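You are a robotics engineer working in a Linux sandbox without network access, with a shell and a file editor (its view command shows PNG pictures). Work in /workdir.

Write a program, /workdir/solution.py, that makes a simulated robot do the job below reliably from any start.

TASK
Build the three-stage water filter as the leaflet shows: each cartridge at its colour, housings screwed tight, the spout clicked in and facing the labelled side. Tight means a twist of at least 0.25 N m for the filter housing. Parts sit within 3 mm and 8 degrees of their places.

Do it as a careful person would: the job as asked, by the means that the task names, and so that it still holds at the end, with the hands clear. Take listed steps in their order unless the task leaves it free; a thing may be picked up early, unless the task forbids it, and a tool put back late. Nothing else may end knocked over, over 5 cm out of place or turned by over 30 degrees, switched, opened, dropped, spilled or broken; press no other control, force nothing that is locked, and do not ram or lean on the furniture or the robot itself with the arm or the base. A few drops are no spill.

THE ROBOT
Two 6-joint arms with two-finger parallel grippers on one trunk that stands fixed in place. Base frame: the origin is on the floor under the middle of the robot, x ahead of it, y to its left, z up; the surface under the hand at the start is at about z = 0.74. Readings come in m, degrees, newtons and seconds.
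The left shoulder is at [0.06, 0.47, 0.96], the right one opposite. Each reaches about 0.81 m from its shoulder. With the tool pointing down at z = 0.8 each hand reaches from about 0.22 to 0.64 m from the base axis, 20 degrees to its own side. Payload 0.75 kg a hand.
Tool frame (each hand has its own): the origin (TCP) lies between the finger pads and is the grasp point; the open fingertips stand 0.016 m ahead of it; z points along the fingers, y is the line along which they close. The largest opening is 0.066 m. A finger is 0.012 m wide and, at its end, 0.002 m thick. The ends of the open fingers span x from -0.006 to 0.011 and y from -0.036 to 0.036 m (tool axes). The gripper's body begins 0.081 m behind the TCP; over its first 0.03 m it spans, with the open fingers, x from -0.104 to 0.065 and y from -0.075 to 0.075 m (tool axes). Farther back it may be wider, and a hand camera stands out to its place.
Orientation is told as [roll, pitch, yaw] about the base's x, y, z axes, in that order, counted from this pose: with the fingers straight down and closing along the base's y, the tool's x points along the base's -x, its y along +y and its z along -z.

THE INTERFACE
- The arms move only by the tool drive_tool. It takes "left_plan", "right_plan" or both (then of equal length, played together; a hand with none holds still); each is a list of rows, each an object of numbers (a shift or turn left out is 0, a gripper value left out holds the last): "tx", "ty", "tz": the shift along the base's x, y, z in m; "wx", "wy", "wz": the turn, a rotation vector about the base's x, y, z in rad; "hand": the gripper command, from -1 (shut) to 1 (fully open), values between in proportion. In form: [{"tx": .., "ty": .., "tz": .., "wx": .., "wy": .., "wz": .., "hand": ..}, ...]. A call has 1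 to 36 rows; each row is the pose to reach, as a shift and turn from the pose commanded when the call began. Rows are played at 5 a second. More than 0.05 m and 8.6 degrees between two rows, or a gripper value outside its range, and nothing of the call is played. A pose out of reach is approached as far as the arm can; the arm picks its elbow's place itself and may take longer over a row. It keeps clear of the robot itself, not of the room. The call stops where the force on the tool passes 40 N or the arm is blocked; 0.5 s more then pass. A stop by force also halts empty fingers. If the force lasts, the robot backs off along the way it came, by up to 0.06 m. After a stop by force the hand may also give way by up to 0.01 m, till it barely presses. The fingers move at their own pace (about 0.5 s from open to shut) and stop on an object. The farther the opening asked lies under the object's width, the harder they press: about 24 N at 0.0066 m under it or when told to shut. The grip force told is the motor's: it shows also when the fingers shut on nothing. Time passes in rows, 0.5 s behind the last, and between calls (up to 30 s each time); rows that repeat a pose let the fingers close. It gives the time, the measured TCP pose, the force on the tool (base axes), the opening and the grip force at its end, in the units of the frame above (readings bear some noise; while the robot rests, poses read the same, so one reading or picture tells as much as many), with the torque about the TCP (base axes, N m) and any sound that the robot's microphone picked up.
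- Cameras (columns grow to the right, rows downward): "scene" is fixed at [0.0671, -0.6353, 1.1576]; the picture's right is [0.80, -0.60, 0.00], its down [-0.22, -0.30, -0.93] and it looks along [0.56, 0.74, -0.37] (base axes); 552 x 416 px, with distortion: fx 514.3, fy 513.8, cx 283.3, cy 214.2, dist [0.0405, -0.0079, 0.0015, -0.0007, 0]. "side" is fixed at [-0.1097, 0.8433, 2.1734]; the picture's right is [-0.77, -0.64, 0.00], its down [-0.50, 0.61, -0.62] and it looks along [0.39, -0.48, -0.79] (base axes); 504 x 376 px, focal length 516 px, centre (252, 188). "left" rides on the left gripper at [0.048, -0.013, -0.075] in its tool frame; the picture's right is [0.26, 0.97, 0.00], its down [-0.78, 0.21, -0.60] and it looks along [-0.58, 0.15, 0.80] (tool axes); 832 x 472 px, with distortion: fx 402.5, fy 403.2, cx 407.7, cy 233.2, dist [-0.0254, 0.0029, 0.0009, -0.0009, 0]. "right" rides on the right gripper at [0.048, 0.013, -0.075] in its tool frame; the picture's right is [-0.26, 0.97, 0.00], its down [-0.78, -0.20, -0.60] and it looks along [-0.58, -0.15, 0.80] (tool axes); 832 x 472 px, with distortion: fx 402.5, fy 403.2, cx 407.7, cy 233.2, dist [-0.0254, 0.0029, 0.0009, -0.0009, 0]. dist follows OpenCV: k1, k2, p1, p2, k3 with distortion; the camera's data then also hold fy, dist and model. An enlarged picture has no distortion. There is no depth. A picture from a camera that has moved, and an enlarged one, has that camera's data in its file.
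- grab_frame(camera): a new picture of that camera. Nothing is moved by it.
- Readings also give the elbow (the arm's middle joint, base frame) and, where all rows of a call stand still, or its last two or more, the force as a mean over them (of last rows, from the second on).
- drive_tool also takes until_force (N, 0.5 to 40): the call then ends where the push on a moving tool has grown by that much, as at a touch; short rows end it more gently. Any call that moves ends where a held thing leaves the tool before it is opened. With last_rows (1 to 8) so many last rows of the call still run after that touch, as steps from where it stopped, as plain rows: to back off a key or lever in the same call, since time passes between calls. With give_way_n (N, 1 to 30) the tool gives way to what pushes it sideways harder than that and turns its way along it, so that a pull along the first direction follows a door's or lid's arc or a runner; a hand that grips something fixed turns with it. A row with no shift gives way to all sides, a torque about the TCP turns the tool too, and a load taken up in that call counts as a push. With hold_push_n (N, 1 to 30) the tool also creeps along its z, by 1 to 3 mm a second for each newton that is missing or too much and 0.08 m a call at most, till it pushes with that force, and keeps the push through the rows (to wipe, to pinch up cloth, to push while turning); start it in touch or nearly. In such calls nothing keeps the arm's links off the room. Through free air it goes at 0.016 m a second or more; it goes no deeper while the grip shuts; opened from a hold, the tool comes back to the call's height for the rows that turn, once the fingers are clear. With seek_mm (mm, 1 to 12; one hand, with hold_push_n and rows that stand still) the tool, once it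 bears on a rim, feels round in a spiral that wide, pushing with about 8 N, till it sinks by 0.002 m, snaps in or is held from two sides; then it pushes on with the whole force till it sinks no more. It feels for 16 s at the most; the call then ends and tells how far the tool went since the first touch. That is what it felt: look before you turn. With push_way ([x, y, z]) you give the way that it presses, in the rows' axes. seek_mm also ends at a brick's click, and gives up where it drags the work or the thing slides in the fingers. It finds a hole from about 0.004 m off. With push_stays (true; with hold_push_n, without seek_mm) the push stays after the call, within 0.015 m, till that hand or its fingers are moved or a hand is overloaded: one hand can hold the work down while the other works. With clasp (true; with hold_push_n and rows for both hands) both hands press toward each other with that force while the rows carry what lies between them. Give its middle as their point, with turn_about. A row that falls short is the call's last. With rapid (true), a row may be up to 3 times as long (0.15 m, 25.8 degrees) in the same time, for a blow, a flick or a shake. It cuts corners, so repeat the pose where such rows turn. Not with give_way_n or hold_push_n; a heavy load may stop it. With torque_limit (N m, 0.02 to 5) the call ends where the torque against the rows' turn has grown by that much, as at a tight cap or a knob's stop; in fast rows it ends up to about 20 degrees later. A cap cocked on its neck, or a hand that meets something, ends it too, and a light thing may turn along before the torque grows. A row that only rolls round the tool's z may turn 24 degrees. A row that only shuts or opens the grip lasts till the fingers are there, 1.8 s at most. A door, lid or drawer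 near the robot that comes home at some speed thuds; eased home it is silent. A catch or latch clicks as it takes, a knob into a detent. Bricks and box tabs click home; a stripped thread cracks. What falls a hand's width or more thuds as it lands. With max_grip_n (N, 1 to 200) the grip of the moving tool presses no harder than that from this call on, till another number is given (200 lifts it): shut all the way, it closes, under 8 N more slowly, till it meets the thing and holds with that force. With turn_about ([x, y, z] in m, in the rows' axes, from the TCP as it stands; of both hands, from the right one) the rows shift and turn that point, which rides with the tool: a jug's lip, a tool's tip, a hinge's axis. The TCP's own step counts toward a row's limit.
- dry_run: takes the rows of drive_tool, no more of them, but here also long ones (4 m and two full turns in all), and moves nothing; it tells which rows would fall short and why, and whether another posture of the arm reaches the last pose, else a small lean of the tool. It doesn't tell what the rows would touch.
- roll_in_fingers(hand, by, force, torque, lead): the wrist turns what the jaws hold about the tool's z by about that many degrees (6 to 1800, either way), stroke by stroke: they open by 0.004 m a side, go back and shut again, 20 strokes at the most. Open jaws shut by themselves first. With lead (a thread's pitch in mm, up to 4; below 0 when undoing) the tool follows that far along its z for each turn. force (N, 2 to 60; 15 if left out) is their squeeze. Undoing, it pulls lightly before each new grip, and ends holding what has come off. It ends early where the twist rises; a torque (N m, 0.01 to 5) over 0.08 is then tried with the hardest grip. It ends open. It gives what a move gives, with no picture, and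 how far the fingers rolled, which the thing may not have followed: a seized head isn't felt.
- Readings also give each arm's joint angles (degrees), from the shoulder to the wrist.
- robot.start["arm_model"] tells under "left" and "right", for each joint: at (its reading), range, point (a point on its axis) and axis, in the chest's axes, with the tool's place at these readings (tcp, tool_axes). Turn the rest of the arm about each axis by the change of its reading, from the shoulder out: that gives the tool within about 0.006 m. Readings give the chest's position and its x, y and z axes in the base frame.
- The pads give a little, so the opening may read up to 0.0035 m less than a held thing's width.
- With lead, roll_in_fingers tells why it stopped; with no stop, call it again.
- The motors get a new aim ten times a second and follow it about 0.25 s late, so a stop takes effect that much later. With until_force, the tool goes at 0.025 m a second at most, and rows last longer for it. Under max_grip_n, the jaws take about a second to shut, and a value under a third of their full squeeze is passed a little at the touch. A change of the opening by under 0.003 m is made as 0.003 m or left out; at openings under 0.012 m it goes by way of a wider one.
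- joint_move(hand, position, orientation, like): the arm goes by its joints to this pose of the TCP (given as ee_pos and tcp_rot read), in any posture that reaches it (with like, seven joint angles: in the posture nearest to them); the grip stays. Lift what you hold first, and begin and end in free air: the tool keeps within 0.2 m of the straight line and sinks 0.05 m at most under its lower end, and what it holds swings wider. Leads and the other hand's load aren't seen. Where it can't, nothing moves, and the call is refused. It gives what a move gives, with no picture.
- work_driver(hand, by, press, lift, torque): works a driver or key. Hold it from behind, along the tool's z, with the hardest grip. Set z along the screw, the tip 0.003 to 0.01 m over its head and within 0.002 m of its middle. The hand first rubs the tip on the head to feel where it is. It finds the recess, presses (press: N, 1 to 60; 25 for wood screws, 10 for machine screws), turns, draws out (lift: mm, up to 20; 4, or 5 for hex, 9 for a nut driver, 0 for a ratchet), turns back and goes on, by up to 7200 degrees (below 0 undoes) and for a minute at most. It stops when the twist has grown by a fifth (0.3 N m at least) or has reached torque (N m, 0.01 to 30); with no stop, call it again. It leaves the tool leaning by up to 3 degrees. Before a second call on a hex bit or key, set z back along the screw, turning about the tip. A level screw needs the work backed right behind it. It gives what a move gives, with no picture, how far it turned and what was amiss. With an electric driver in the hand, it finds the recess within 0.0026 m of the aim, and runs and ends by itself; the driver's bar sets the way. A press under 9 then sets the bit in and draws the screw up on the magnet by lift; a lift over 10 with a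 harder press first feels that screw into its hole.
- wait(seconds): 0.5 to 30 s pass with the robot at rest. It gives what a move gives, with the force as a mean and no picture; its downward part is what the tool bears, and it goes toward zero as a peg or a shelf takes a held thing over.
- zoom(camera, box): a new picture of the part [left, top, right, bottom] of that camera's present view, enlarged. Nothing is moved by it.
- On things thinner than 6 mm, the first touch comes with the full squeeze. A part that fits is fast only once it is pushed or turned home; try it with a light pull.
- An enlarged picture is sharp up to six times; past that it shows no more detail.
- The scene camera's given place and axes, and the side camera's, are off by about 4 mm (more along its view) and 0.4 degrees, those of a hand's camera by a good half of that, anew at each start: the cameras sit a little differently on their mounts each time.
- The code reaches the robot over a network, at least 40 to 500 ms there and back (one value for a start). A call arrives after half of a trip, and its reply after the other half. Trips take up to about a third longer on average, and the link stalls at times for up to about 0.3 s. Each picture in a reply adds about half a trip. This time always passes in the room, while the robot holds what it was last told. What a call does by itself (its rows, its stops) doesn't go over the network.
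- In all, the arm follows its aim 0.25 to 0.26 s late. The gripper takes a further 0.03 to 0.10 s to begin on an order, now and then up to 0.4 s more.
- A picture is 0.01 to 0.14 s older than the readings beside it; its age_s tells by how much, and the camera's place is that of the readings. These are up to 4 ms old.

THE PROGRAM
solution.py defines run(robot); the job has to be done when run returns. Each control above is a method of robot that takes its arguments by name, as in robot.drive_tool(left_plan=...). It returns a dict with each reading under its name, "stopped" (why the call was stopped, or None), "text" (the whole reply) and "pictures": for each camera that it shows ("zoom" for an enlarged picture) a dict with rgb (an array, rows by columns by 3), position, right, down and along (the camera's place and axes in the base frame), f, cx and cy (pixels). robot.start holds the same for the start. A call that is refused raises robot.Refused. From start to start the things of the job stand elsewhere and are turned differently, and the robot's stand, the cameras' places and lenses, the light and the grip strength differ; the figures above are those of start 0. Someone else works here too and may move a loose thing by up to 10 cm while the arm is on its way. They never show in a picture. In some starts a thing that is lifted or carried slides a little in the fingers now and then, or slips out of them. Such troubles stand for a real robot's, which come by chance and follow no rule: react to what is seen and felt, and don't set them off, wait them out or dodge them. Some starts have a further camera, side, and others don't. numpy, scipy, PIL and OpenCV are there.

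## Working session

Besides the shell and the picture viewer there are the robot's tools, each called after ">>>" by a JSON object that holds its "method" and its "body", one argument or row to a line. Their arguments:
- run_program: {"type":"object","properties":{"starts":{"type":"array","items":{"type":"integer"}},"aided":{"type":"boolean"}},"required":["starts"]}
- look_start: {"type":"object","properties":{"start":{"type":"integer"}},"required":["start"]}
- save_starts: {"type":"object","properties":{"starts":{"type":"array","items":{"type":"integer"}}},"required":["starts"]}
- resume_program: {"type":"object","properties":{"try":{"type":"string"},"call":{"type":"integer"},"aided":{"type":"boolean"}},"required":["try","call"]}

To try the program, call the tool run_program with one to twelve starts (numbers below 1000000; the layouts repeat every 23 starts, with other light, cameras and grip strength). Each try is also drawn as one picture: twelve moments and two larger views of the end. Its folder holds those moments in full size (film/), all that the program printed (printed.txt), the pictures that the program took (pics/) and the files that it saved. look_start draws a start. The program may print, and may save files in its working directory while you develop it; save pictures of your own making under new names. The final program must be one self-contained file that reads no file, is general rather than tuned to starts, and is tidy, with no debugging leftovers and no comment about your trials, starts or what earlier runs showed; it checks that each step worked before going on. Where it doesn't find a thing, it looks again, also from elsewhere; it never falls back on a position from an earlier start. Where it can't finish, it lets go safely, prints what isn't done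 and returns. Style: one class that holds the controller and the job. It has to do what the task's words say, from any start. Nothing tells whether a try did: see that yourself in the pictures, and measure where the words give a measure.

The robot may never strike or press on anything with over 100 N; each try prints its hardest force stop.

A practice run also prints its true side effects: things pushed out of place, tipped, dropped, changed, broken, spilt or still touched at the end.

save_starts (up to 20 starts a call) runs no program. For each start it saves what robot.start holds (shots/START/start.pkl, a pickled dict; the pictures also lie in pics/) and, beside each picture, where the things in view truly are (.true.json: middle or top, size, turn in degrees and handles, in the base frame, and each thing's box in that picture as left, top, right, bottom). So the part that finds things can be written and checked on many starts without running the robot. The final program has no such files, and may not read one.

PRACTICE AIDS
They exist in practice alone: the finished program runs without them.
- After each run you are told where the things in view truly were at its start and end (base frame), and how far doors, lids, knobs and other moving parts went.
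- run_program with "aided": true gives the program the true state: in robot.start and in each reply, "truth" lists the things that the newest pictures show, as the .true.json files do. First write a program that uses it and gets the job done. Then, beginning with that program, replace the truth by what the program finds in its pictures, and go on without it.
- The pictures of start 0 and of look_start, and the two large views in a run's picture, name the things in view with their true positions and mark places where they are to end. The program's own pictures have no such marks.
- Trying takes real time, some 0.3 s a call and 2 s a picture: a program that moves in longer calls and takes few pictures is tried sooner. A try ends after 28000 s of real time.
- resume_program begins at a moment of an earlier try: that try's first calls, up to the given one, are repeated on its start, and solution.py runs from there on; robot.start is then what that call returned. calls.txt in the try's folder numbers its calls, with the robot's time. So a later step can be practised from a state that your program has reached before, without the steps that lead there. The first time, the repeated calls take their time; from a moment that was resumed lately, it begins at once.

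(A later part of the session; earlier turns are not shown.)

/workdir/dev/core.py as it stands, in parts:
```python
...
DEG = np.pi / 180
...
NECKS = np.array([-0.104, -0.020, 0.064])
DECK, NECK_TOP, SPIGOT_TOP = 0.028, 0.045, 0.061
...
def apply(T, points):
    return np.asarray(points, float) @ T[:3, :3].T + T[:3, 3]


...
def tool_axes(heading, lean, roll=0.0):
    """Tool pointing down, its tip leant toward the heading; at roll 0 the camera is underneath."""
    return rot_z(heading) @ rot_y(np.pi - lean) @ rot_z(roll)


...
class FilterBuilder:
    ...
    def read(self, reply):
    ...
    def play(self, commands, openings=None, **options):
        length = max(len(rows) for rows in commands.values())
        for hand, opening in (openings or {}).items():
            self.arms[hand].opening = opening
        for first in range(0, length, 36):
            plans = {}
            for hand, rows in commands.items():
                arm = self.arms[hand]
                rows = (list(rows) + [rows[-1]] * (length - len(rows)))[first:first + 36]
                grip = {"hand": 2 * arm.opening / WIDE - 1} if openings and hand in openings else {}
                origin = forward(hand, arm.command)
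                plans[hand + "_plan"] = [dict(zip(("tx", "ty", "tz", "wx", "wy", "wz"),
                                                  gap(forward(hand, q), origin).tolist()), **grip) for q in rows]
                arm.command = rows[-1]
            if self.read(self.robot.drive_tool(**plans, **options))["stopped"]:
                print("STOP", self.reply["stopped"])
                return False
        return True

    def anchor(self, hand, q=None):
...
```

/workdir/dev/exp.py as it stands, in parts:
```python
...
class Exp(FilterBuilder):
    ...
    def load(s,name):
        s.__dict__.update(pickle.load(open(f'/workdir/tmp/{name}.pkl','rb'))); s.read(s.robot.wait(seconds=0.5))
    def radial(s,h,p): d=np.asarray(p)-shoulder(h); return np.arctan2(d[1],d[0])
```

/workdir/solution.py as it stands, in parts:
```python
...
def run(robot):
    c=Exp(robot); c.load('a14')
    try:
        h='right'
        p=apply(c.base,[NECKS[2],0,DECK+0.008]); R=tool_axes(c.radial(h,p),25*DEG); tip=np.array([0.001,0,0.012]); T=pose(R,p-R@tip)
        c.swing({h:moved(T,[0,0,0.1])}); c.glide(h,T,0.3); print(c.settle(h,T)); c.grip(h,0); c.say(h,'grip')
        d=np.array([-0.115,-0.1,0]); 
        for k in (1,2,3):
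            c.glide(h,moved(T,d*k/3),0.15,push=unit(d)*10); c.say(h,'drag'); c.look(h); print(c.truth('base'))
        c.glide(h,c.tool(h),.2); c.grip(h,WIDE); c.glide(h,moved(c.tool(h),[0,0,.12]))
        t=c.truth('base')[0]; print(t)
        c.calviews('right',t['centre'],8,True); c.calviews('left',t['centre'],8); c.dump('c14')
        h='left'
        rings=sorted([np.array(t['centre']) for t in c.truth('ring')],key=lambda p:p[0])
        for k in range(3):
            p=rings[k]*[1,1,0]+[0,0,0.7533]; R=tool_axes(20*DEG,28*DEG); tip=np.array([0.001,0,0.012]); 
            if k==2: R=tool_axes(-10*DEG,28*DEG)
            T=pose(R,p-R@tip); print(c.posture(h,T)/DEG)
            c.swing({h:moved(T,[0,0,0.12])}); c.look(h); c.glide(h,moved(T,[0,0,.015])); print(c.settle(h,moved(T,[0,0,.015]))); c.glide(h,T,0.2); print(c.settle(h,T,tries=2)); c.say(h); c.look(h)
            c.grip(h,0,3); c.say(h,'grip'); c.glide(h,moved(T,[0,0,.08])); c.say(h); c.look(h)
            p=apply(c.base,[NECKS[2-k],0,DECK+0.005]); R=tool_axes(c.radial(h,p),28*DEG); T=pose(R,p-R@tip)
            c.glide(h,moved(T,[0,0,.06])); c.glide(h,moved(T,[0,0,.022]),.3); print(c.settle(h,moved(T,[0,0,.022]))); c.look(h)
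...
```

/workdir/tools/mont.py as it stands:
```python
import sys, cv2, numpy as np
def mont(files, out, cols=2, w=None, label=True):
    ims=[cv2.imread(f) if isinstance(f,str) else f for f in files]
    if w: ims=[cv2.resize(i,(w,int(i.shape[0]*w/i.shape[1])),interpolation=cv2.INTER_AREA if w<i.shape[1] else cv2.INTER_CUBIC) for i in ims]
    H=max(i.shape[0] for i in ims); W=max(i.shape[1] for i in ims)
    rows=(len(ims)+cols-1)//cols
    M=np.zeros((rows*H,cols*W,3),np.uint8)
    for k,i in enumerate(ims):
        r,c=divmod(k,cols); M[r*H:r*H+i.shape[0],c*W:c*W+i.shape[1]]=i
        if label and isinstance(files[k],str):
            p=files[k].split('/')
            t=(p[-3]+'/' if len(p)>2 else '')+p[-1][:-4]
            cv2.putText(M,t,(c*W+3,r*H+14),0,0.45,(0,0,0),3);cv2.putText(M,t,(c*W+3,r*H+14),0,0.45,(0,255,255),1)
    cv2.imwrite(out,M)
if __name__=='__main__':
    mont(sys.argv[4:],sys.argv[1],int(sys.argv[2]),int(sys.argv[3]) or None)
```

>>> {"method": "resume_program", "body": {
  "try": "007_start14",
  "call": 42,
  "aided": true
}}

```text
start 14: the program crashed; ended at 124 s after 45 calls; force stops 0; side effects: none; picture: runs/009_start14/film.png
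truly, at the start (base frame, m): filter base middle [0.475, 0.031, 0.77], turned -166.0 degrees; sealing ring middle [0.47, 0.277, 0.753], turned -86.0 degrees; white filter cartridge middle [0.639, 0.385, 0.79], turned -86.0 degrees; sealing ring middle [0.558, 0.284, 0.753], turned -86.0 degrees; black filter cartridge middle [0.463, 0.372, 0.79], turned -86.0 degrees; sealing ring middle [0.646, 0.29, 0.753], turned -86.0 degrees; orange filter cartridge middle [0.551, 0.378, 0.79], turned -86.0 degrees; filter housing middle [0.395, -0.257, 0.768], turned -97.0 degrees; filter housing middle [0.583, -0.226, 0.801], turned -90.0 degrees; filter housing middle [0.671, -0.225, 0.801], turned -90.0 degrees; filter spout middle [0.583, -0.326, 0.818], turned -90.0 degrees; cartridge tray middle [0.555, 0.329, 0.747], turned -86.0 degrees; housing tray middle [0.584, -0.271, 0.751], turned -90.0 degrees
truly, at the end (base frame, m): filter base middle [0.444, -0.002, 0.77], turned -161.0 degrees; sealing ring middle [0.47, 0.277, 0.753], turned -86.0 degrees; white filter cartridge middle [0.639, 0.385, 0.79], turned -86.0 degrees; sealing ring middle [0.558, 0.284, 0.753], turned -86.0 degrees; black filter cartridge middle [0.463, 0.372, 0.79], turned -86.0 degrees; sealing ring middle [0.646, 0.29, 0.753], turned -86.0 degrees; orange filter cartridge middle [0.551, 0.378, 0.79], turned -86.0 degrees; filter housing middle [0.395, -0.257, 0.768], turned -97.0 degrees; filter housing middle [0.583, -0.226, 0.801], turned -90.0 degrees; filter housing middle [0.671, -0.225, 0.801], turned -90.0 degrees; filter spout middle [0.583, -0.326, 0.818], turned -90.0 degrees; water filter leaflet middle [0.836, 0.031, 0.873], turned -89.0 degrees; housing tray middle [0.584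, -0.271, 0.751], turned -90.0 degrees; cartridge tray middle [0.555, 0.329, 0.747], turned -86.0 degrees
.7, 0.6] [-0.11, 0.02, 0.02] lag [-2.45  3.99 -5.66  1.19  2.16 -2.27] stopped: stopped in row 8 (right hand): the held thing left the tool; the commanded pose is now the measured one stopped in row 8 (right hand): the held thing left the tool; the commanded pose is now the measured one
[{'name': 'filter base', 'centre': [0.445, -0.002, 0.77], 'size': [0.3, 0.1, 0.061], 'yaw': -161.0, 'tilt': 0, 'foot_top_z': [0.74, 0.801]}]
drag 19 95.5 [328.86 -80.28 787.51] z [ 0.27  0.34 -0.9 ] w 0.0 20.1 F [4.7, 6.3, -1.1] [-0.02, 0.01, -0.1] lag [-3.78  3.8  -5.55  3.61  1.4  -5.13]
[{'name': 'filter base', 'centre': [0.445, -0.002, 0.77], 'size': [0.3, 0.1, 0.061], 'yaw': -161.0, 'tilt': 0, 'foot_top_z': [0.74, 0.801]}]
{'name': 'filter base', 'centre': [0.444, -0.002, 0.77], 'size': [0.3, 0.1, 0.061], 'yaw': -161.0, 'tilt': 0, 'foot_top_z': [0.74, 0.801]}
right [(18, np.float64(1.3)), (14, np.float64(1.4)), (13, np.float64(1.6)), (17, np.float64(1.4)), (18, np.float64(0.6)), (20, np.float64(1.6)), (19, np.float64(1.4)), (17, np.float64(2.4))] [-0.36  0.08 -0.06  1.18  0.84 -2.05] [-5.21 -1.86  2.3 ] [ 446.21   -0.41 -161.15]
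Traceback (most recent call last):
  File "solution.py", line 14, in run
    c.calviews('right',t['centre'],8,True); c.calviews('left',t['centre'],8); c.dump('c14')
    ~~~~~~~~~~^^^^^^^^^^^^^^^^^^^^^^^^^^^^
  File "/workdir/dev/exp.py", line 37, in calviews
    s.glide(h,pose(s.tool(h)[:3,:3],[0.35,0.2*SIDE[h],1.0]),1); s.swing({h:s.home(h)})
                                                                ~~~~~~~^^^^^^^^^^^^^^^
  File "/workdir/dev/core.py", line 383, in swing
    return self.play({hand: r + r[-1:] for hand, r in rows.items()}, **options)
           ~~~~~~~~~^^^^^^^^^^^^^^^^^^^^^^^^^^^^^^^^^^^^^^^^^^^^^^^^^^^^^^^^^^^
  File "/workdir/dev/core.py", line 337, in play
    if self.read(self.robot.drive_tool(**plans, **options))["stopped"]:
                 ~~~~~~~~~~~~~~~~~~~~~^^^^^^^^^^^^^^^^^^^^
  File "/workdir/dev/kin.py", line 52, in f
    r=getattr(s.r,name)(**kw)
Refused: row 3 steps farther than a row can; nothing moved
```

```bash
cd /workdir; cut -c1-330 runs/009_start14/printed.txt | head -12; ls runs/009_start14/pics/*.png | xargs -n1 basename | tr '\n' ' '; python - <<'E'
import sys; sys.path.insert(0,'tools')
from mont import mont
import glob
F=sorted(glob.glob('runs/009_start14/pics/*_right.png'))
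F=[f for f in F if '/000_' not in f]
mont(F[:2],'tmp/a.png',2,800)
E
```

```text
(np.float64(0.0011720650613102285), 8)
grip 12 84.0 [412.25  13.32 787.53] z [ 0.25  0.34 -0.9 ] w 46.5 25.5 F [2.4, 3.2, 0.1] [0.35, 0.15, -0.05] lag [ 0.31  2.06 -0.04  0.01  0.31  0.44]
drag 13 87.3 [383.92 -23.9  787.63] z [ 0.26  0.34 -0.9 ] w 46.0 25.0 F [14.9, 12.5, -1.1] [-0.1, -0.18, -0.14] lag [-1.62  1.77 -0.61 -0.57 -0.73 -0.01]
[{'name': 'filter base', 'centre': [0.451, 0.005, 0.77], 'size': [0.3, 0.1, 0.061], 'yaw': -162.0, 'tilt': 0, 'foot_top_z': [0.74, 0.801]}]
STOP stopped in row 8 (right hand): the held thing left the tool; the commanded pose is now the measured one
drag 16 90.6 [359.39 -45.35 787.45] z [ 0.26  0.34 -0.9 ] w 0.0 20.8 F [0.5, -0.7, 0.6] [-0.11, 0.02, 0.02] lag [-2.45  3.99 -5.66  1.19  2.16 -2.27] stopped: stopped in row 8 (right hand): the held thing left the tool; the commanded pose is now the measured one stopped in row 8 (right hand): the held thing left the tool; the co
[{'name': 'filter base', 'centre': [0.445, -0.002, 0.77], 'size': [0.3, 0.1, 0.061], 'yaw': -161.0, 'tilt': 0, 'foot_top_z': [0.74, 0.801]}]
drag 19 95.5 [328.86 -80.28 787.51] z [ 0.27  0.34 -0.9 ] w 0.0 20.1 F [4.7, 6.3, -1.1] [-0.02, 0.01, -0.1] lag [-3.78  3.8  -5.55  3.61  1.4  -5.13]
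[{'name': 'filter base', 'centre': [0.445, -0.002, 0.77], 'size': [0.3, 0.1, 0.061], 'yaw': -161.0, 'tilt': 0, 'foot_top_z': [0.74, 0.801]}]
{'name': 'filter base', 'centre': [0.444, -0.002, 0.77], 'size': [0.3, 0.1, 0.061], 'yaw': -161.0, 'tilt': 0, 'foot_top_z': [0.74, 0.801]}
right [(18, np.float64(1.3)), (14, np.float64(1.4)), (13, np.float64(1.6)), (17, np.float64(1.4)), (18, np.float64(0.6)), (20, np.float64(1.6)), (19, np.float64(1.4)), (17, np.float64(2.4))] [-0.36  0.08 -0.06  1.18  0.84 -2.05] [-5.21 -1.86  2.3 ] [ 446.21   -0.41 -161.15]
Traceback (most recent call last):
072_right.png 073_side.png 075_right.png 076_side.png 079_right.png 080_side.png 085_side.png 086_right.png 088_right.png 091_right.png 093_right.png 095_right.png 097_right.png 099_right.png 102_right.png 105_right.png 
```

View /workdir/tmp/a.png

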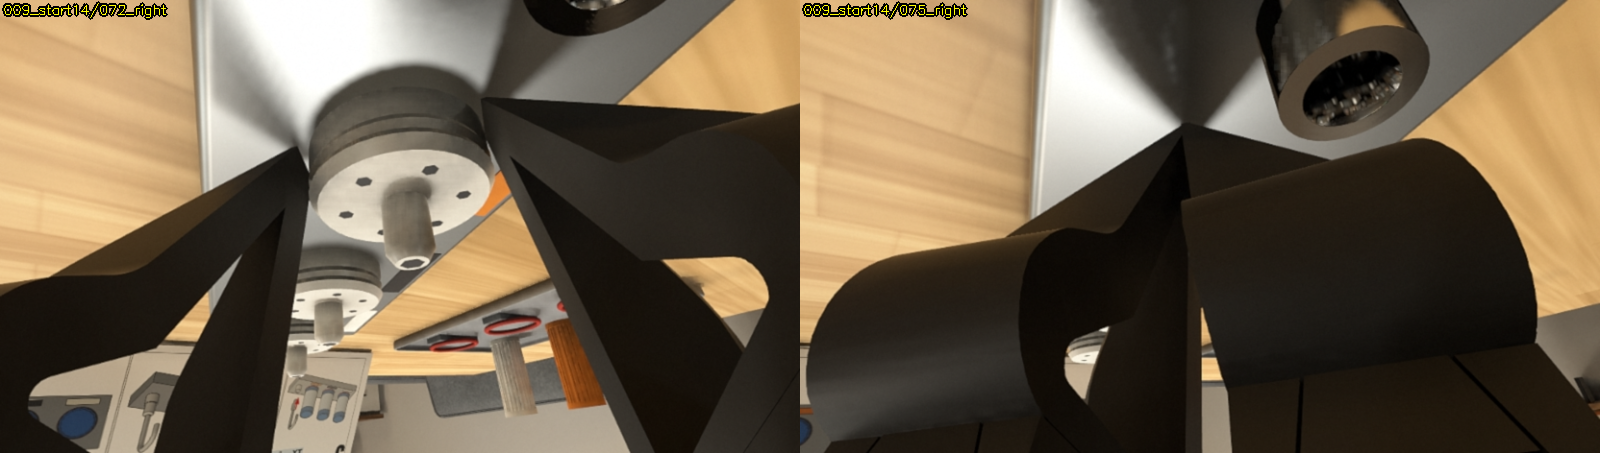

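```bash
cd /workdir; python - <<'E'
s=open('dev/core.py').read()
s=s.replace('''                print("STOP", self.reply["stopped"])
                return False''','''                print("STOP", self.reply["stopped"])
                for hand in commands:
                    self.arms[hand].command = self.arms[hand].q.copy()
                return False''')
open('dev/core.py','w').write(s)
s=open('solution.py').read()
s=s.replace("h='right'\n        p=apply(c.base,[NECKS[2],0,DECK+0.008]); R=tool_axes(c.radial(h,p),25*DEG)","h='left'\n        p=apply(c.base,[NECKS[1],0,DECK+0.008]); R=tool_axes(-50*DEG,25*DEG)")
open('solution.py','w').write(s)
E
grep -n "50\*DEG" solution.py | cut -c1-100
```

```text
7:        p=apply(c.base,[NECKS[1],0,DECK+0.008]); R=tool_axes(-50*DEG,25*DEG); tip=np.array([0.001,
```

>>> {"method": "resume_program", "body": {
  "try": "007_start14",
  "call": 42,
  "aided": true
}}

```text
start 14: the program crashed; ended at 329 s after 164 calls; force stops 1, the hardest at 40 N; side effects: trio sediment is still touched; picture: runs/010_start14/film.png
truly, at the start (base frame, m): filter base middle [0.475, 0.031, 0.77], turned -166.0 degrees; sealing ring middle [0.47, 0.277, 0.753], turned -86.0 degrees; white filter cartridge middle [0.639, 0.385, 0.79], turned -86.0 degrees; sealing ring middle [0.558, 0.284, 0.753], turned -86.0 degrees; black filter cartridge middle [0.463, 0.372, 0.79], turned -86.0 degrees; sealing ring middle [0.646, 0.29, 0.753], turned -86.0 degrees; orange filter cartridge middle [0.551, 0.378, 0.79], turned -86.0 degrees; filter housing middle [0.395, -0.257, 0.768], turned -97.0 degrees; filter housing middle [0.583, -0.226, 0.801], turned -90.0 degrees; filter housing middle [0.671, -0.225,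 0.801], turned -90.0 degrees; filter spout middle [0.583, -0.326, 0.818], turned -90.0 degrees; cartridge tray middle [0.555, 0.329, 0.747], turned -86.0 degrees; housing tray middle [0.584, -0.271, 0.751], turned -90.0 degrees
truly, at the end (base frame, m): filter base middle [0.428, -0.008, 0.77], turned -169.0 degrees; sealing ring middle [0.464, 0.277, 0.753], turned -85.0 degrees; white filter cartridge middle [0.54, 0.005, 0.963], turned -126.0 degrees; sealing ring middle [0.552, 0.285, 0.753], turned -85.0 degrees; black filter cartridge middle [0.456, 0.372, 0.79], turned -85.0 degrees; sealing ring middle [0.638, 0.289, 0.753], turned -85.0 degrees; orange filter cartridge middle [0.544, 0.379, 0.79], turned -85.0 degrees; filter housing middle [0.395, -0.257, 0.768], turned -97.0 degrees; filter housing middle [0.583, -0.226, 0.801], turned -90.0 degrees; filter housing middle [0.671, -0.225, 0.801], turned -90.0 degrees; filter spout middle [0.583, -0.326, 0.818], turned -90.0 degrees; water filter leaflet middle [0.836, 0.031, 0.873], turned -89.0 degrees; housing tray middle [0.584, -0.271, 0.751], turned -90.0 degrees; cartridge tray middle [0.548, 0.33, 0.747], turned -85.0 degrees
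2 -0.41 -0.86] w 0.0 17.2 F [-1.6, 3.9, 10.7] [0.12, 0.15, -0.08] lag [ 1.02 -1.26 -0.61 -2.62  0.04  2.29] stops so far: 2
[-18.4   49.64  74.43   7.91  27.75 -17.64]
(np.float64(0.00034422694459448796), 2)
(np.float64(0.00292748949491921), 2)
 128 269.8 [643.64 290.53 767.89] z [ 0.47 -0.09 -0.88] w 66.0 0.0 F [-0.7, 0.2, 4.3] [0.05, -0.1, -0.01] lag [ 0.21 -0.64 -0.14 -2.12 -0.34  2.02] stops so far: 2
grip 130 275.9 [643.75 290.07 767.9 ] z [ 0.47 -0.09 -0.88] w 58.3 2.4 F [-2.7, 1.2, 3.0] [-0.09, -0.15, -0.09] lag [ 0.17 -0.6  -0.22 -2.12 -0.31  2.1 ] stops so far: 2
 131 278.5 [645.34 287.88 853.44] z [ 0.47 -0.1  -0.88] w 33.0 0.2 F [2.6, -0.5, -3.7] [0.03, 0.1, 0.02] lag [ 0.26  1.8  -0.02 -1.34  0.37  0.85] stops so far: 2
STOP stopped in row 2 (left hand): the force on the tool passed its limit at 40 N (the readings are from after the stop); the commanded pose is now the measured one
(np.float64(0.008351587078813737), 8)
down 144 297.0 [539.76   8.25 811.17] z [ 0.37 -0.36 -0.86] w 0.0 0.0 F [-4.3, 4.6, 7.5] [0.04, 0.15, 0.0] lag [ 0.32 -1.36 -0.47  0.26  0.07 -0.13] stops so far: 3, the hardest at 40 N
DUMP d14 148
(np.float64(0.002049766678297806), 8)
Traceback (most recent call last):
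  File "solution.py", line 33, in run
    c.glide(h,moved(T,[0,0,.11])); c.glide(h,moved(T,[0,0,.022]),.3); print(c.settle(h,moved(T,[0,0,.022]),foot))
                                                                            ~~~~~~~~^^^^^^^^^^^^^^^^^^^^^^^^^^^^
  File "/workdir/dev/core.py", line 403, in settle
    self.play({hand: [np.where(abs(error) > np.array([0.04, 0.1, 0.08, 0.08, 0.08, 0.25]) * DEG, aim, arm.command)] * 2})
    ~~~~~~~~~^^^^^^^^^^^^^^^^^^^^^^^^^^^^^^^^^^^^^^^^^^^^^^^^^^^^^^^^^^^^^^^^^^^^^^^^^^^^^^^^^^^^^^^^^^^^^^^^^^^^^^^^^^^^
  File "/workdir/dev/core.py", line 337, in play
    if self.read(self.robot.drive_tool(**plans, **options))["stopped"]:
                 ~~~~~~~~~~~~~~~~~~~~~^^^^^^^^^^^^^^^^^^^^
  File "/workdir/dev/kin.py", line 52, in f
    r=getattr(s.r,name)(**kw)
Refused: row 1 steps farther than a row can; nothing moved
```

```bash
cd /workdir; cut -c1-250 runs/010_start14/printed.txt | head -34; python - <<'E'
import sys; sys.path.insert(0,'tools')
from mont import mont
import glob
F=sorted(glob.glob('runs/010_start14/pics/*_left.png'))
F=[f for f in F if '/000_' not in f]
mont(F[:2],'tmp/a.png',2,800)
E
```

```text
(np.float64(0.0004930540637321399), 1)
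grip 5 76.0 [492.72  40.55 787.16] z [ 0.27 -0.32 -0.91] w 46.7 26.1 F [-5.4, 6.4, 2.5] [-0.12, -0.35, 0.32] lag [ 0.29  0.53  0.12 -0.48  0.07  0.22]
drag 6 79.7 [487.52  36.78 787.84] z [ 0.3  -0.3  -0.91] w 46.5 26.4 F [16.2, 0.9, -5.6] [0.06, 0.24, 0.05] lag [ 6.05  2.12  0.1   1.27  0.41 -0.13]
[{'name': 'filter base', 'centre': [0.464, 0.022, 0.771], 'size': [0.3, 0.1, 0.061], 'yaw': -166.0, 'tilt': 0, 'foot_top_z': [0.74, 0.801]}]
drag 9 85.4 [458.7    5.65 787.68] z [ 0.31 -0.29 -0.91] w 46.5 25.1 F [5.8, 13.5, 1.3] [-0.02, 0.01, 0.2] lag [ 6.81  0.69  0.79  1.4   0.17 -0.6 ]
[{'name': 'filter base', 'centre': [0.441, -0.003, 0.77], 'size': [0.3, 0.1, 0.061], 'yaw': -168.0, 'tilt': 0, 'foot_top_z': [0.74, 0.801]}]
STOP stopped in row 20 (left hand): the arm was blocked; the commanded pose is now the measured one
drag 12 90.6 [449.36  -4.83 787.83] z [ 0.32 -0.27 -0.91] w 46.2 24.6 F [4.0, -8.4, -0.2] [0.22, -0.07, 0.16] lag [0. 0. 0. 0. 0. 0.] stopped: stopped in row 20 (left hand): the arm was blocked; the commanded pose is now the measured one stops so far
[{'name': 'filter base', 'centre': [0.432, -0.014, 0.77], 'size': [0.3, 0.1, 0.061], 'yaw': -167.0, 'tilt': 0, 'foot_top_z': [0.74, 0.801]}]
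{'name': 'filter base', 'centre': [0.432, -0.014, 0.77], 'size': [0.3, 0.1, 0.061], 'yaw': -167.0, 'tilt': 0, 'foot_top_z': [0.74, 0.801]}
STOP stopped in row 11 (right hand): the arm was blocked (hand on the other arm); the commanded pose is now the measured one
right [(18, np.float64(1.0)), (14, np.float64(0.9)), (13, np.float64(1.6)), (17, np.float64(1.5)), (18, np.float64(0.7)), (20, np.float64(1.8)), (19, np.float64(1.0)), (16, np.float64(2.5)), (17, np.float64(2.9)), (13, np.float64(3.1)), (18, np.float
left [(16, np.float64(1.1)), (14, np.float64(309.3)), (18, np.float64(1.2)), (17, np.float64(1.7)), (17, np.float64(0.8)), (19, np.float64(1.3)), (19, np.float64(1.8)), (17, np.float64(1.1)), (19, np.float64(1.4)), (20, np.float64(1.0)), (14, np.floa
DUMP c14 56
[ -35.5    32.38  110.88   50.58   29.19 -101.9 ]
(np.float64(0.0005779495423589063), 3)
(np.float64(0.005107544807271763), 2)
 66 172.3 [470.09 274.54 768.66] z [ 0.45  0.16 -0.88] w 66.0 0.9 F [-10.0, 2.4, 28.0] [1.39, 0.74, 0.62] lag [-0.42  0.22 -1.22  0.93  2.54 -0.8 ] stops so far: 2
grip 68 178.5 [470.54 275.12 768.71] z [ 0.45  0.16 -0.88] w 64.5 3.8 F [-13.3, 4.6, 24.3] [1.17, 0.5, 0.35] lag [-0.25  0.2  -1.26  0.6   2.43 -0.61] stops so far: 2
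 69 180.8 [468.46 273.63 840.24] z [ 0.45  0.17 -0.88] w 41.0 0.1 F [1.8, -0.2, -4.9] [0.07, 0.04, 0.08] lag [-0.02  2.69  0.16  1.26 -0.01 -1.9 ] stops so far: 2
(np.float64(0.005998094059909536), 8)
down 82 203.4 [377.1 -34.4 802.5] z [ 0.28 -0.44 -0.86] w 0.0 5.3 F [-3.8, 6.5, 20.0] [0.33, 0.24, -0.06] lag [-0.18 -0.21 -1.52  0.77 -0.48 -1.1 ] stops so far: 2
[-28.43  41.26  91.9   38.88  33.05 -81.96]
(np.float64(0.004195371071091371), 8)
(np.float64(0.004338230520461176), 2)
 100 227.4 [557.39 284.37 764.21] z [ 0.45  0.16 -0.88] w 66.0 0.0 F [11.1, -3.1, -2.8] [0.22, 0.02, 0.04] lag [ 0.6   2.48 -1.37  1.52  0.6  -1.42] stops so far: 2
grip 102 229.0 [556.97 284.14 764.12] z [ 0.45  0.16 -0.88] w 66.0 2.8 F [6.9, 0.3, -0.3] [-0.12, -0.18, -0.13] lag [ 0.61  2.45 -1.34  1.23  0.58 -1.34] stops so far: 2
STOP stopped in row 6 (left hand): the held thing left the tool; the commanded pose is now the measured one
 103 231.3 [555.97 280.02 820.27] z [ 0.44  0.17 -0.88] w 49.0 0.0 F [-2.4, 1.2, 1.3] [-0.01, 0.07, 0.03] lag [0. 0. 0. 0. 0. 0.] stopped: stopped in row 6 (left hand): the held thing left the tool; the commanded pose is now the measured one stops so
(np.float64(0.007467552175683283), 8)
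down 116 253.6 [460.33  -9.46 808.72] z [ 0.32 -0.41 -0.86] w 0.0 17.2 F [-1.6, 3.9, 10.7] [0.12, 0.15, -0.08] lag [ 1.02 -1.26 -0.61 -2.62  0.04  2.29] stops so far: 2
[-18.4   49.64  74.43   7.91  27.75 -17.64]
(np.float64(0.00034422694459448796), 2)
(np.float64(0.00292748949491921), 2)
```

View /workdir/tmp/a.png

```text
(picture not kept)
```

```bash
cd /workdir; grep -E "^(left|right) " runs/010_start14/printed.txt | sed 's/np.float64//g'; python - <<'E'
import sys; sys.path.insert(0,'tools')
from mont import mont
import glob
F=sorted(glob.glob('runs/010_start14/pics/*_left.png'))
F=[f for f in F if '/000_' not in f]
mont(F[-15:],'tmp/a.png',3,560)
E
```

```text
right [(18, (1.0)), (14, (0.9)), (13, (1.6)), (17, (1.5)), (18, (0.7)), (20, (1.8)), (19, (1.0)), (16, (2.5)), (17, (2.9)), (13, (3.1)), (18, (2.5)), (14, (1.5)), (18, (1.1)), (19, (0.8)), (19, (1.3))] [-0.35  0.21  0.01  1.22  0.87 -1.99] [-5.07 -1.79  1.93] [ 433.47  -12.12 -167.24]
left [(16, (1.1)), (14, (309.3)), (18, (1.2)), (17, (1.7)), (17, (0.8)), (19, (1.3)), (19, (1.8)), (17, (1.1)), (19, (1.4)), (20, (1.0)), (14, (0.8)), (21, (1.6)), (19, (1.1))] [-0.03  0.01  0.02  0.18  0.64  2.99] [-0.65  0.06 -1.39] [ 433.9   -12.24 -167.29]
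```

View /workdir/tmp/a.png

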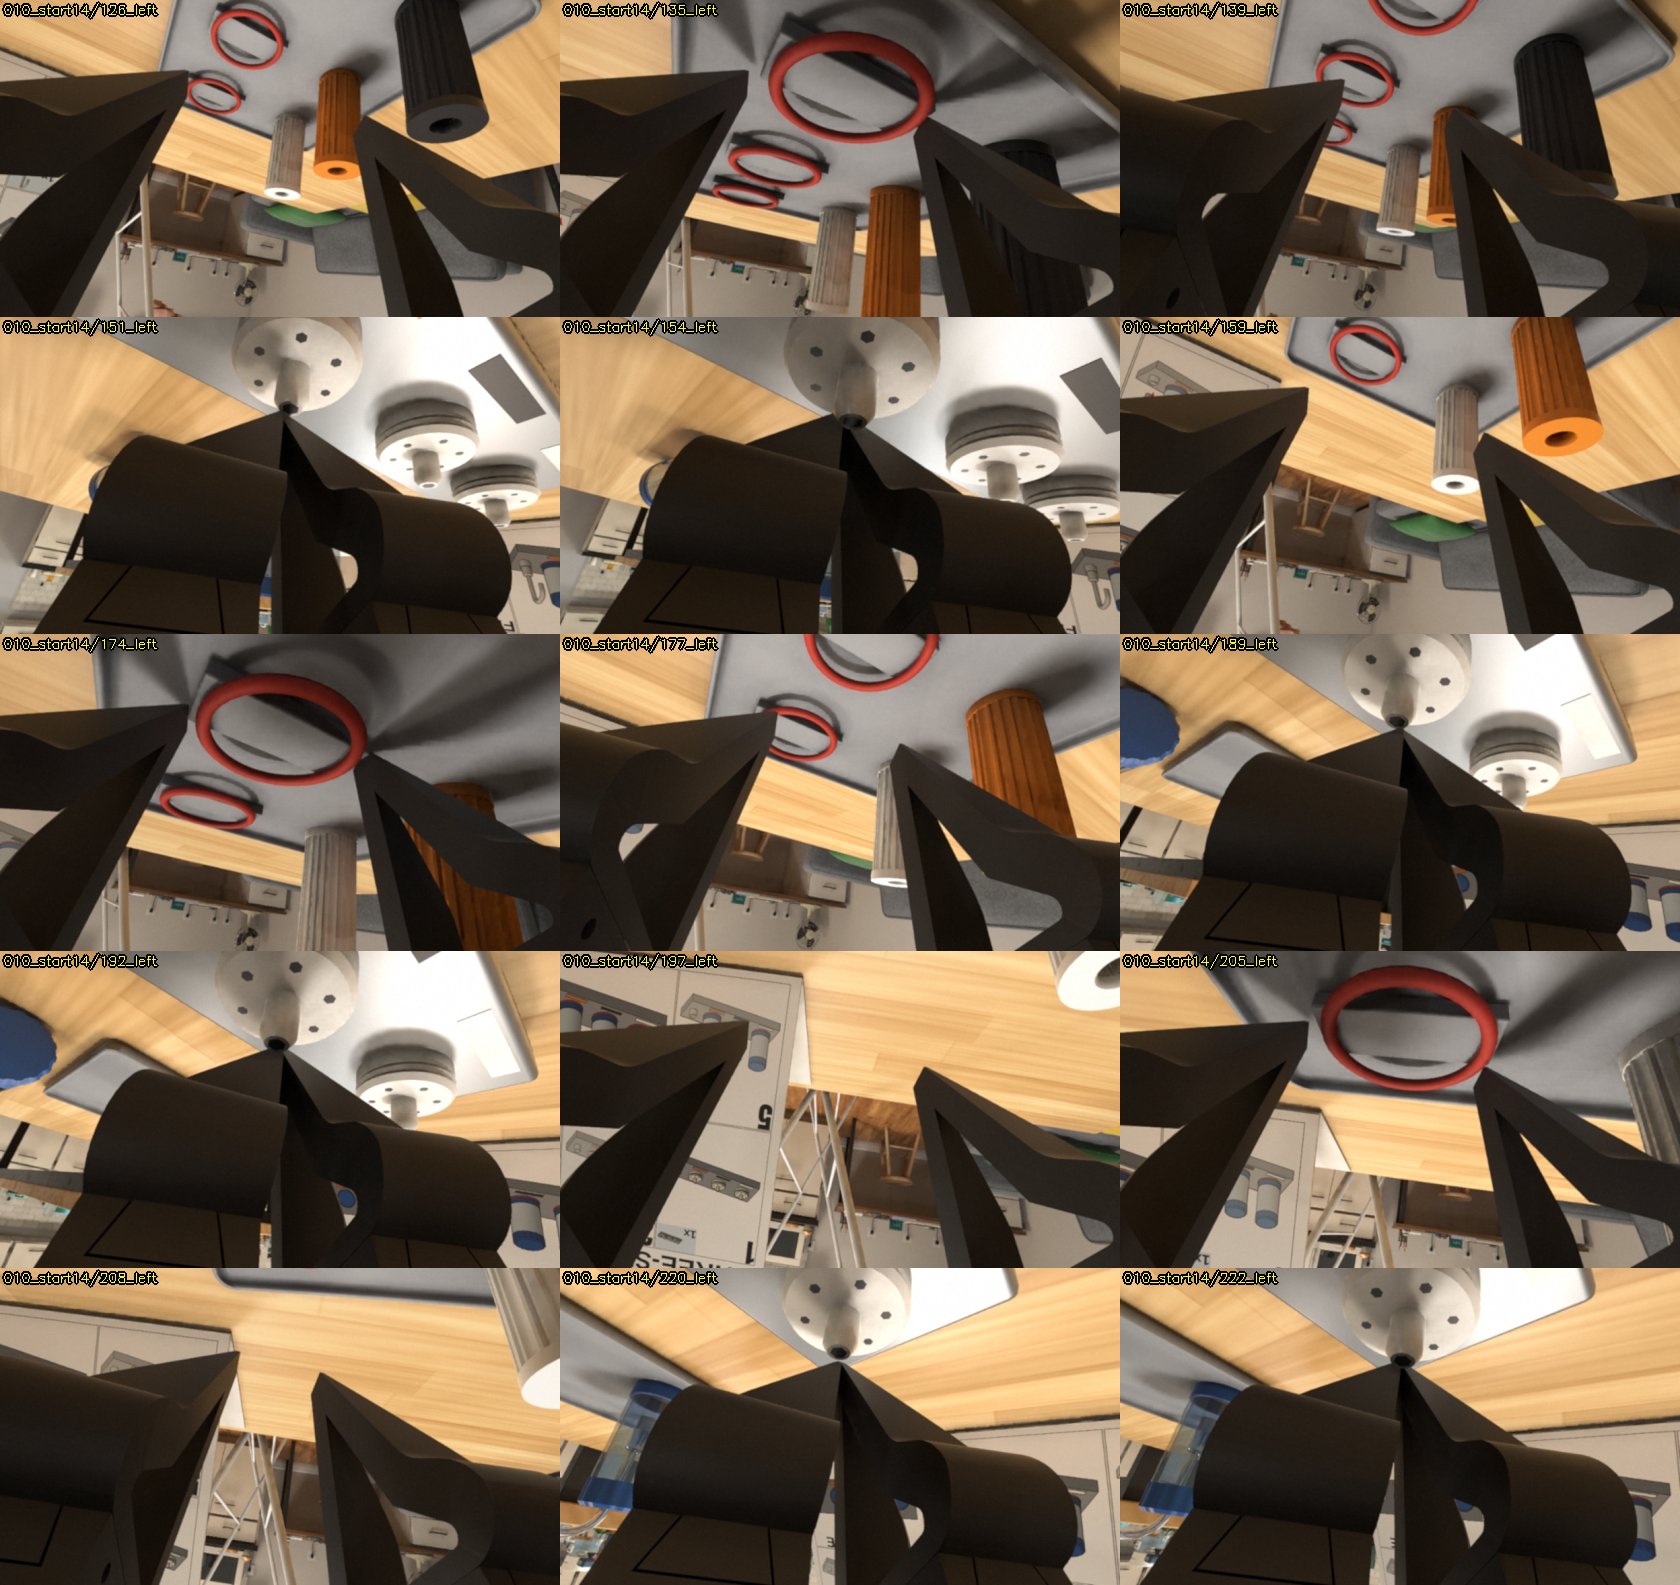

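```bash
cd /workdir; python - <<'E'
import sys,pickle; sys.path.insert(0,'dev')
from core import *
np.set_printoptions(precision=2,suppress=True,linewidth=200)
L=pickle.load(open('runs/010_start14/log.pkl','rb'))
for e in L[:17]:
    r=e['r']
    if 't' not in r: print(e['n'],e['call']); continue
    q=np.array(r['left_joint angles'])[[0,1,3,4,5,6]]*[-1,1,1,-1,1,-1]
    print(e['n'],e['call'],len(e['kw'].get('left_plan',[])),r['t'],r['left_ee_pos'],q,'cmd',e['note']['left']['cmd']/DEG,r['left_contact_force'])
print(L[11]['r']['text'])
E
```

```text
1 wait 0 67.2 [0.3324, 0.4001, 1.0001] [-14.4 -13.7 116.4  -0.   76.8 -17.2] cmd [-14.28 -14.6  116.23  -0.15  76.5  -17.51] [1.7, -0.4, 0.4]
2 drive_tool 13 70.5 [0.4962, 0.0401, 0.8872] [-43.6  39.8  66.7  -4.   47.7   5.2] cmd [-44.05  39.47  64.96  -3.96  48.01   5.24] [-10.7, 10.1, 0.1]
3 drive_tool 12 73.6 [0.4965, 0.0381, 0.7893] [-43.8  48.5  70.4  -4.8  35.2   6.1] cmd [-44.06  48.06  70.24  -4.92  35.14   6.54] [1.3, -2.2, 3.6]
4 drive_tool 2 74.7 [0.4961, 0.0384, 0.7886] [-43.8  48.6  70.4  -5.   35.3   6.7] cmd [-44.08  48.06  70.24  -4.56  35.6    6.54] [-2.0, 1.3, 3.5]
5 drive_tool 2 76.0 [0.4952, 0.0386, 0.7885] [-43.8  48.6  70.4  -5.   35.7   6.8] cmd [-44.08  48.06  70.24  -4.56  35.6    6.54] [-5.4, 6.4, 2.5]
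6 drive_tool 15 79.7 [0.4898, 0.0347, 0.7891] [-45.4  48.1  71.1   0.3  35.   -2.3] cmd [-51.47  46.06  71.01  -0.97  34.55  -2.19] [16.2, 0.9, -5.6]
7 grab_frame
8 grab_frame
9 drive_tool 22 85.4 [0.4607, 0.0034, 0.789] [-50.2  48.9  69.7   4.4  35.8 -11. ] cmd [-56.99  48.2   68.92   3.01  35.63 -10.41] [5.8, 13.5, 1.3]
10 grab_frame
11 grab_frame
12 drive_tool 25 90.6 [0.4512, -0.0072, 0.7891] [-52.2  49.6  68.3   7.8  37.3 -17. ] cmd [-62.41  49.68  65.81   6.55  37.53 -18.06] [4.0, -8.4, -0.2]
13 grab_frame
14 grab_frame
15 drive_tool 6 93.1 [0.4511, -0.0071, 0.7892] [-52.1  49.5  68.4   7.7  37.1 -16.9] cmd [-52.18  48.21  67.68   7.84  37.12 -17.03] [6.6, -10.8, -7.9]
16 drive_tool 2 94.4 [0.4531, -0.0096, 0.7954] [-52.1  49.   68.4   7.7  36.7 -16.9] cmd [-52.18  48.21  67.68   7.84  37.12 -17.03] [4.4, -5.9, -5.2]
17 drive_tool 10 97.1 [0.4563, -0.013, 0.9301] [-52.1  39.3  59.9   5.7  53.4 -14. ] cmd [-52.1   37.59  60.44   5.56  52.7  -13.91] [-0.5, 0.4, -5.9]
t: 90.6
left_ee_pos: [0.4512, -0.0072, 0.7891]
left_tcp_rot: [-0.4, -25.6, -40.2]
left_contact_force: [4.0, -8.4, -0.2]
left_ft_torque: [0.22, -0.07, 0.16]
left_width: 0.0462
left_finger_force: 24.6
left_joint angles: [52.2, 49.6, 0.0, 68.3, -7.8, 37.3, 17.0]
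left_elbow: [0.224, 0.2592, 1.1091]
right_ee_pos: [0.3338, -0.4034, 1.0028]
right_tcp_rot: [-0.6, -1.7, -1.3]
right_contact_force: [3.1, 1.8, 1.6]
right_ft_torque: [-0.04, 0.08, -0.09]
right_width: 0.066
right_finger_force: 0.0
right_joint angles: [14.5, -14.4, 0.0, 116.5, -1.1, 76.4, 16.0]
right_elbow: [0.044, -0.474, 1.2651]
left joints allow a turn about the tool's z of: [190.0, -160.0]
chest position: [-0.0002, 0.0, 0.9598]
chest axes: [[1.0, -0.0001, 0.0001], [0.0001, 1.0, 0.0], [-0.0001, 0.0, 1.0]]
stops so far: 1
stopped in row 20 (left hand): the arm was blocked; the commanded pose is now the measured one
```

```bash
cd /workdir; python - <<'E'
import sys; sys.path.insert(0,'tools')
from mont import mont
mont([f'shots/{s}/pics/000_{h}.png' for s in range(1,17) for h in ('left','right')],'tmp/a.png',4,480)
E
```

```text
(no output)
```

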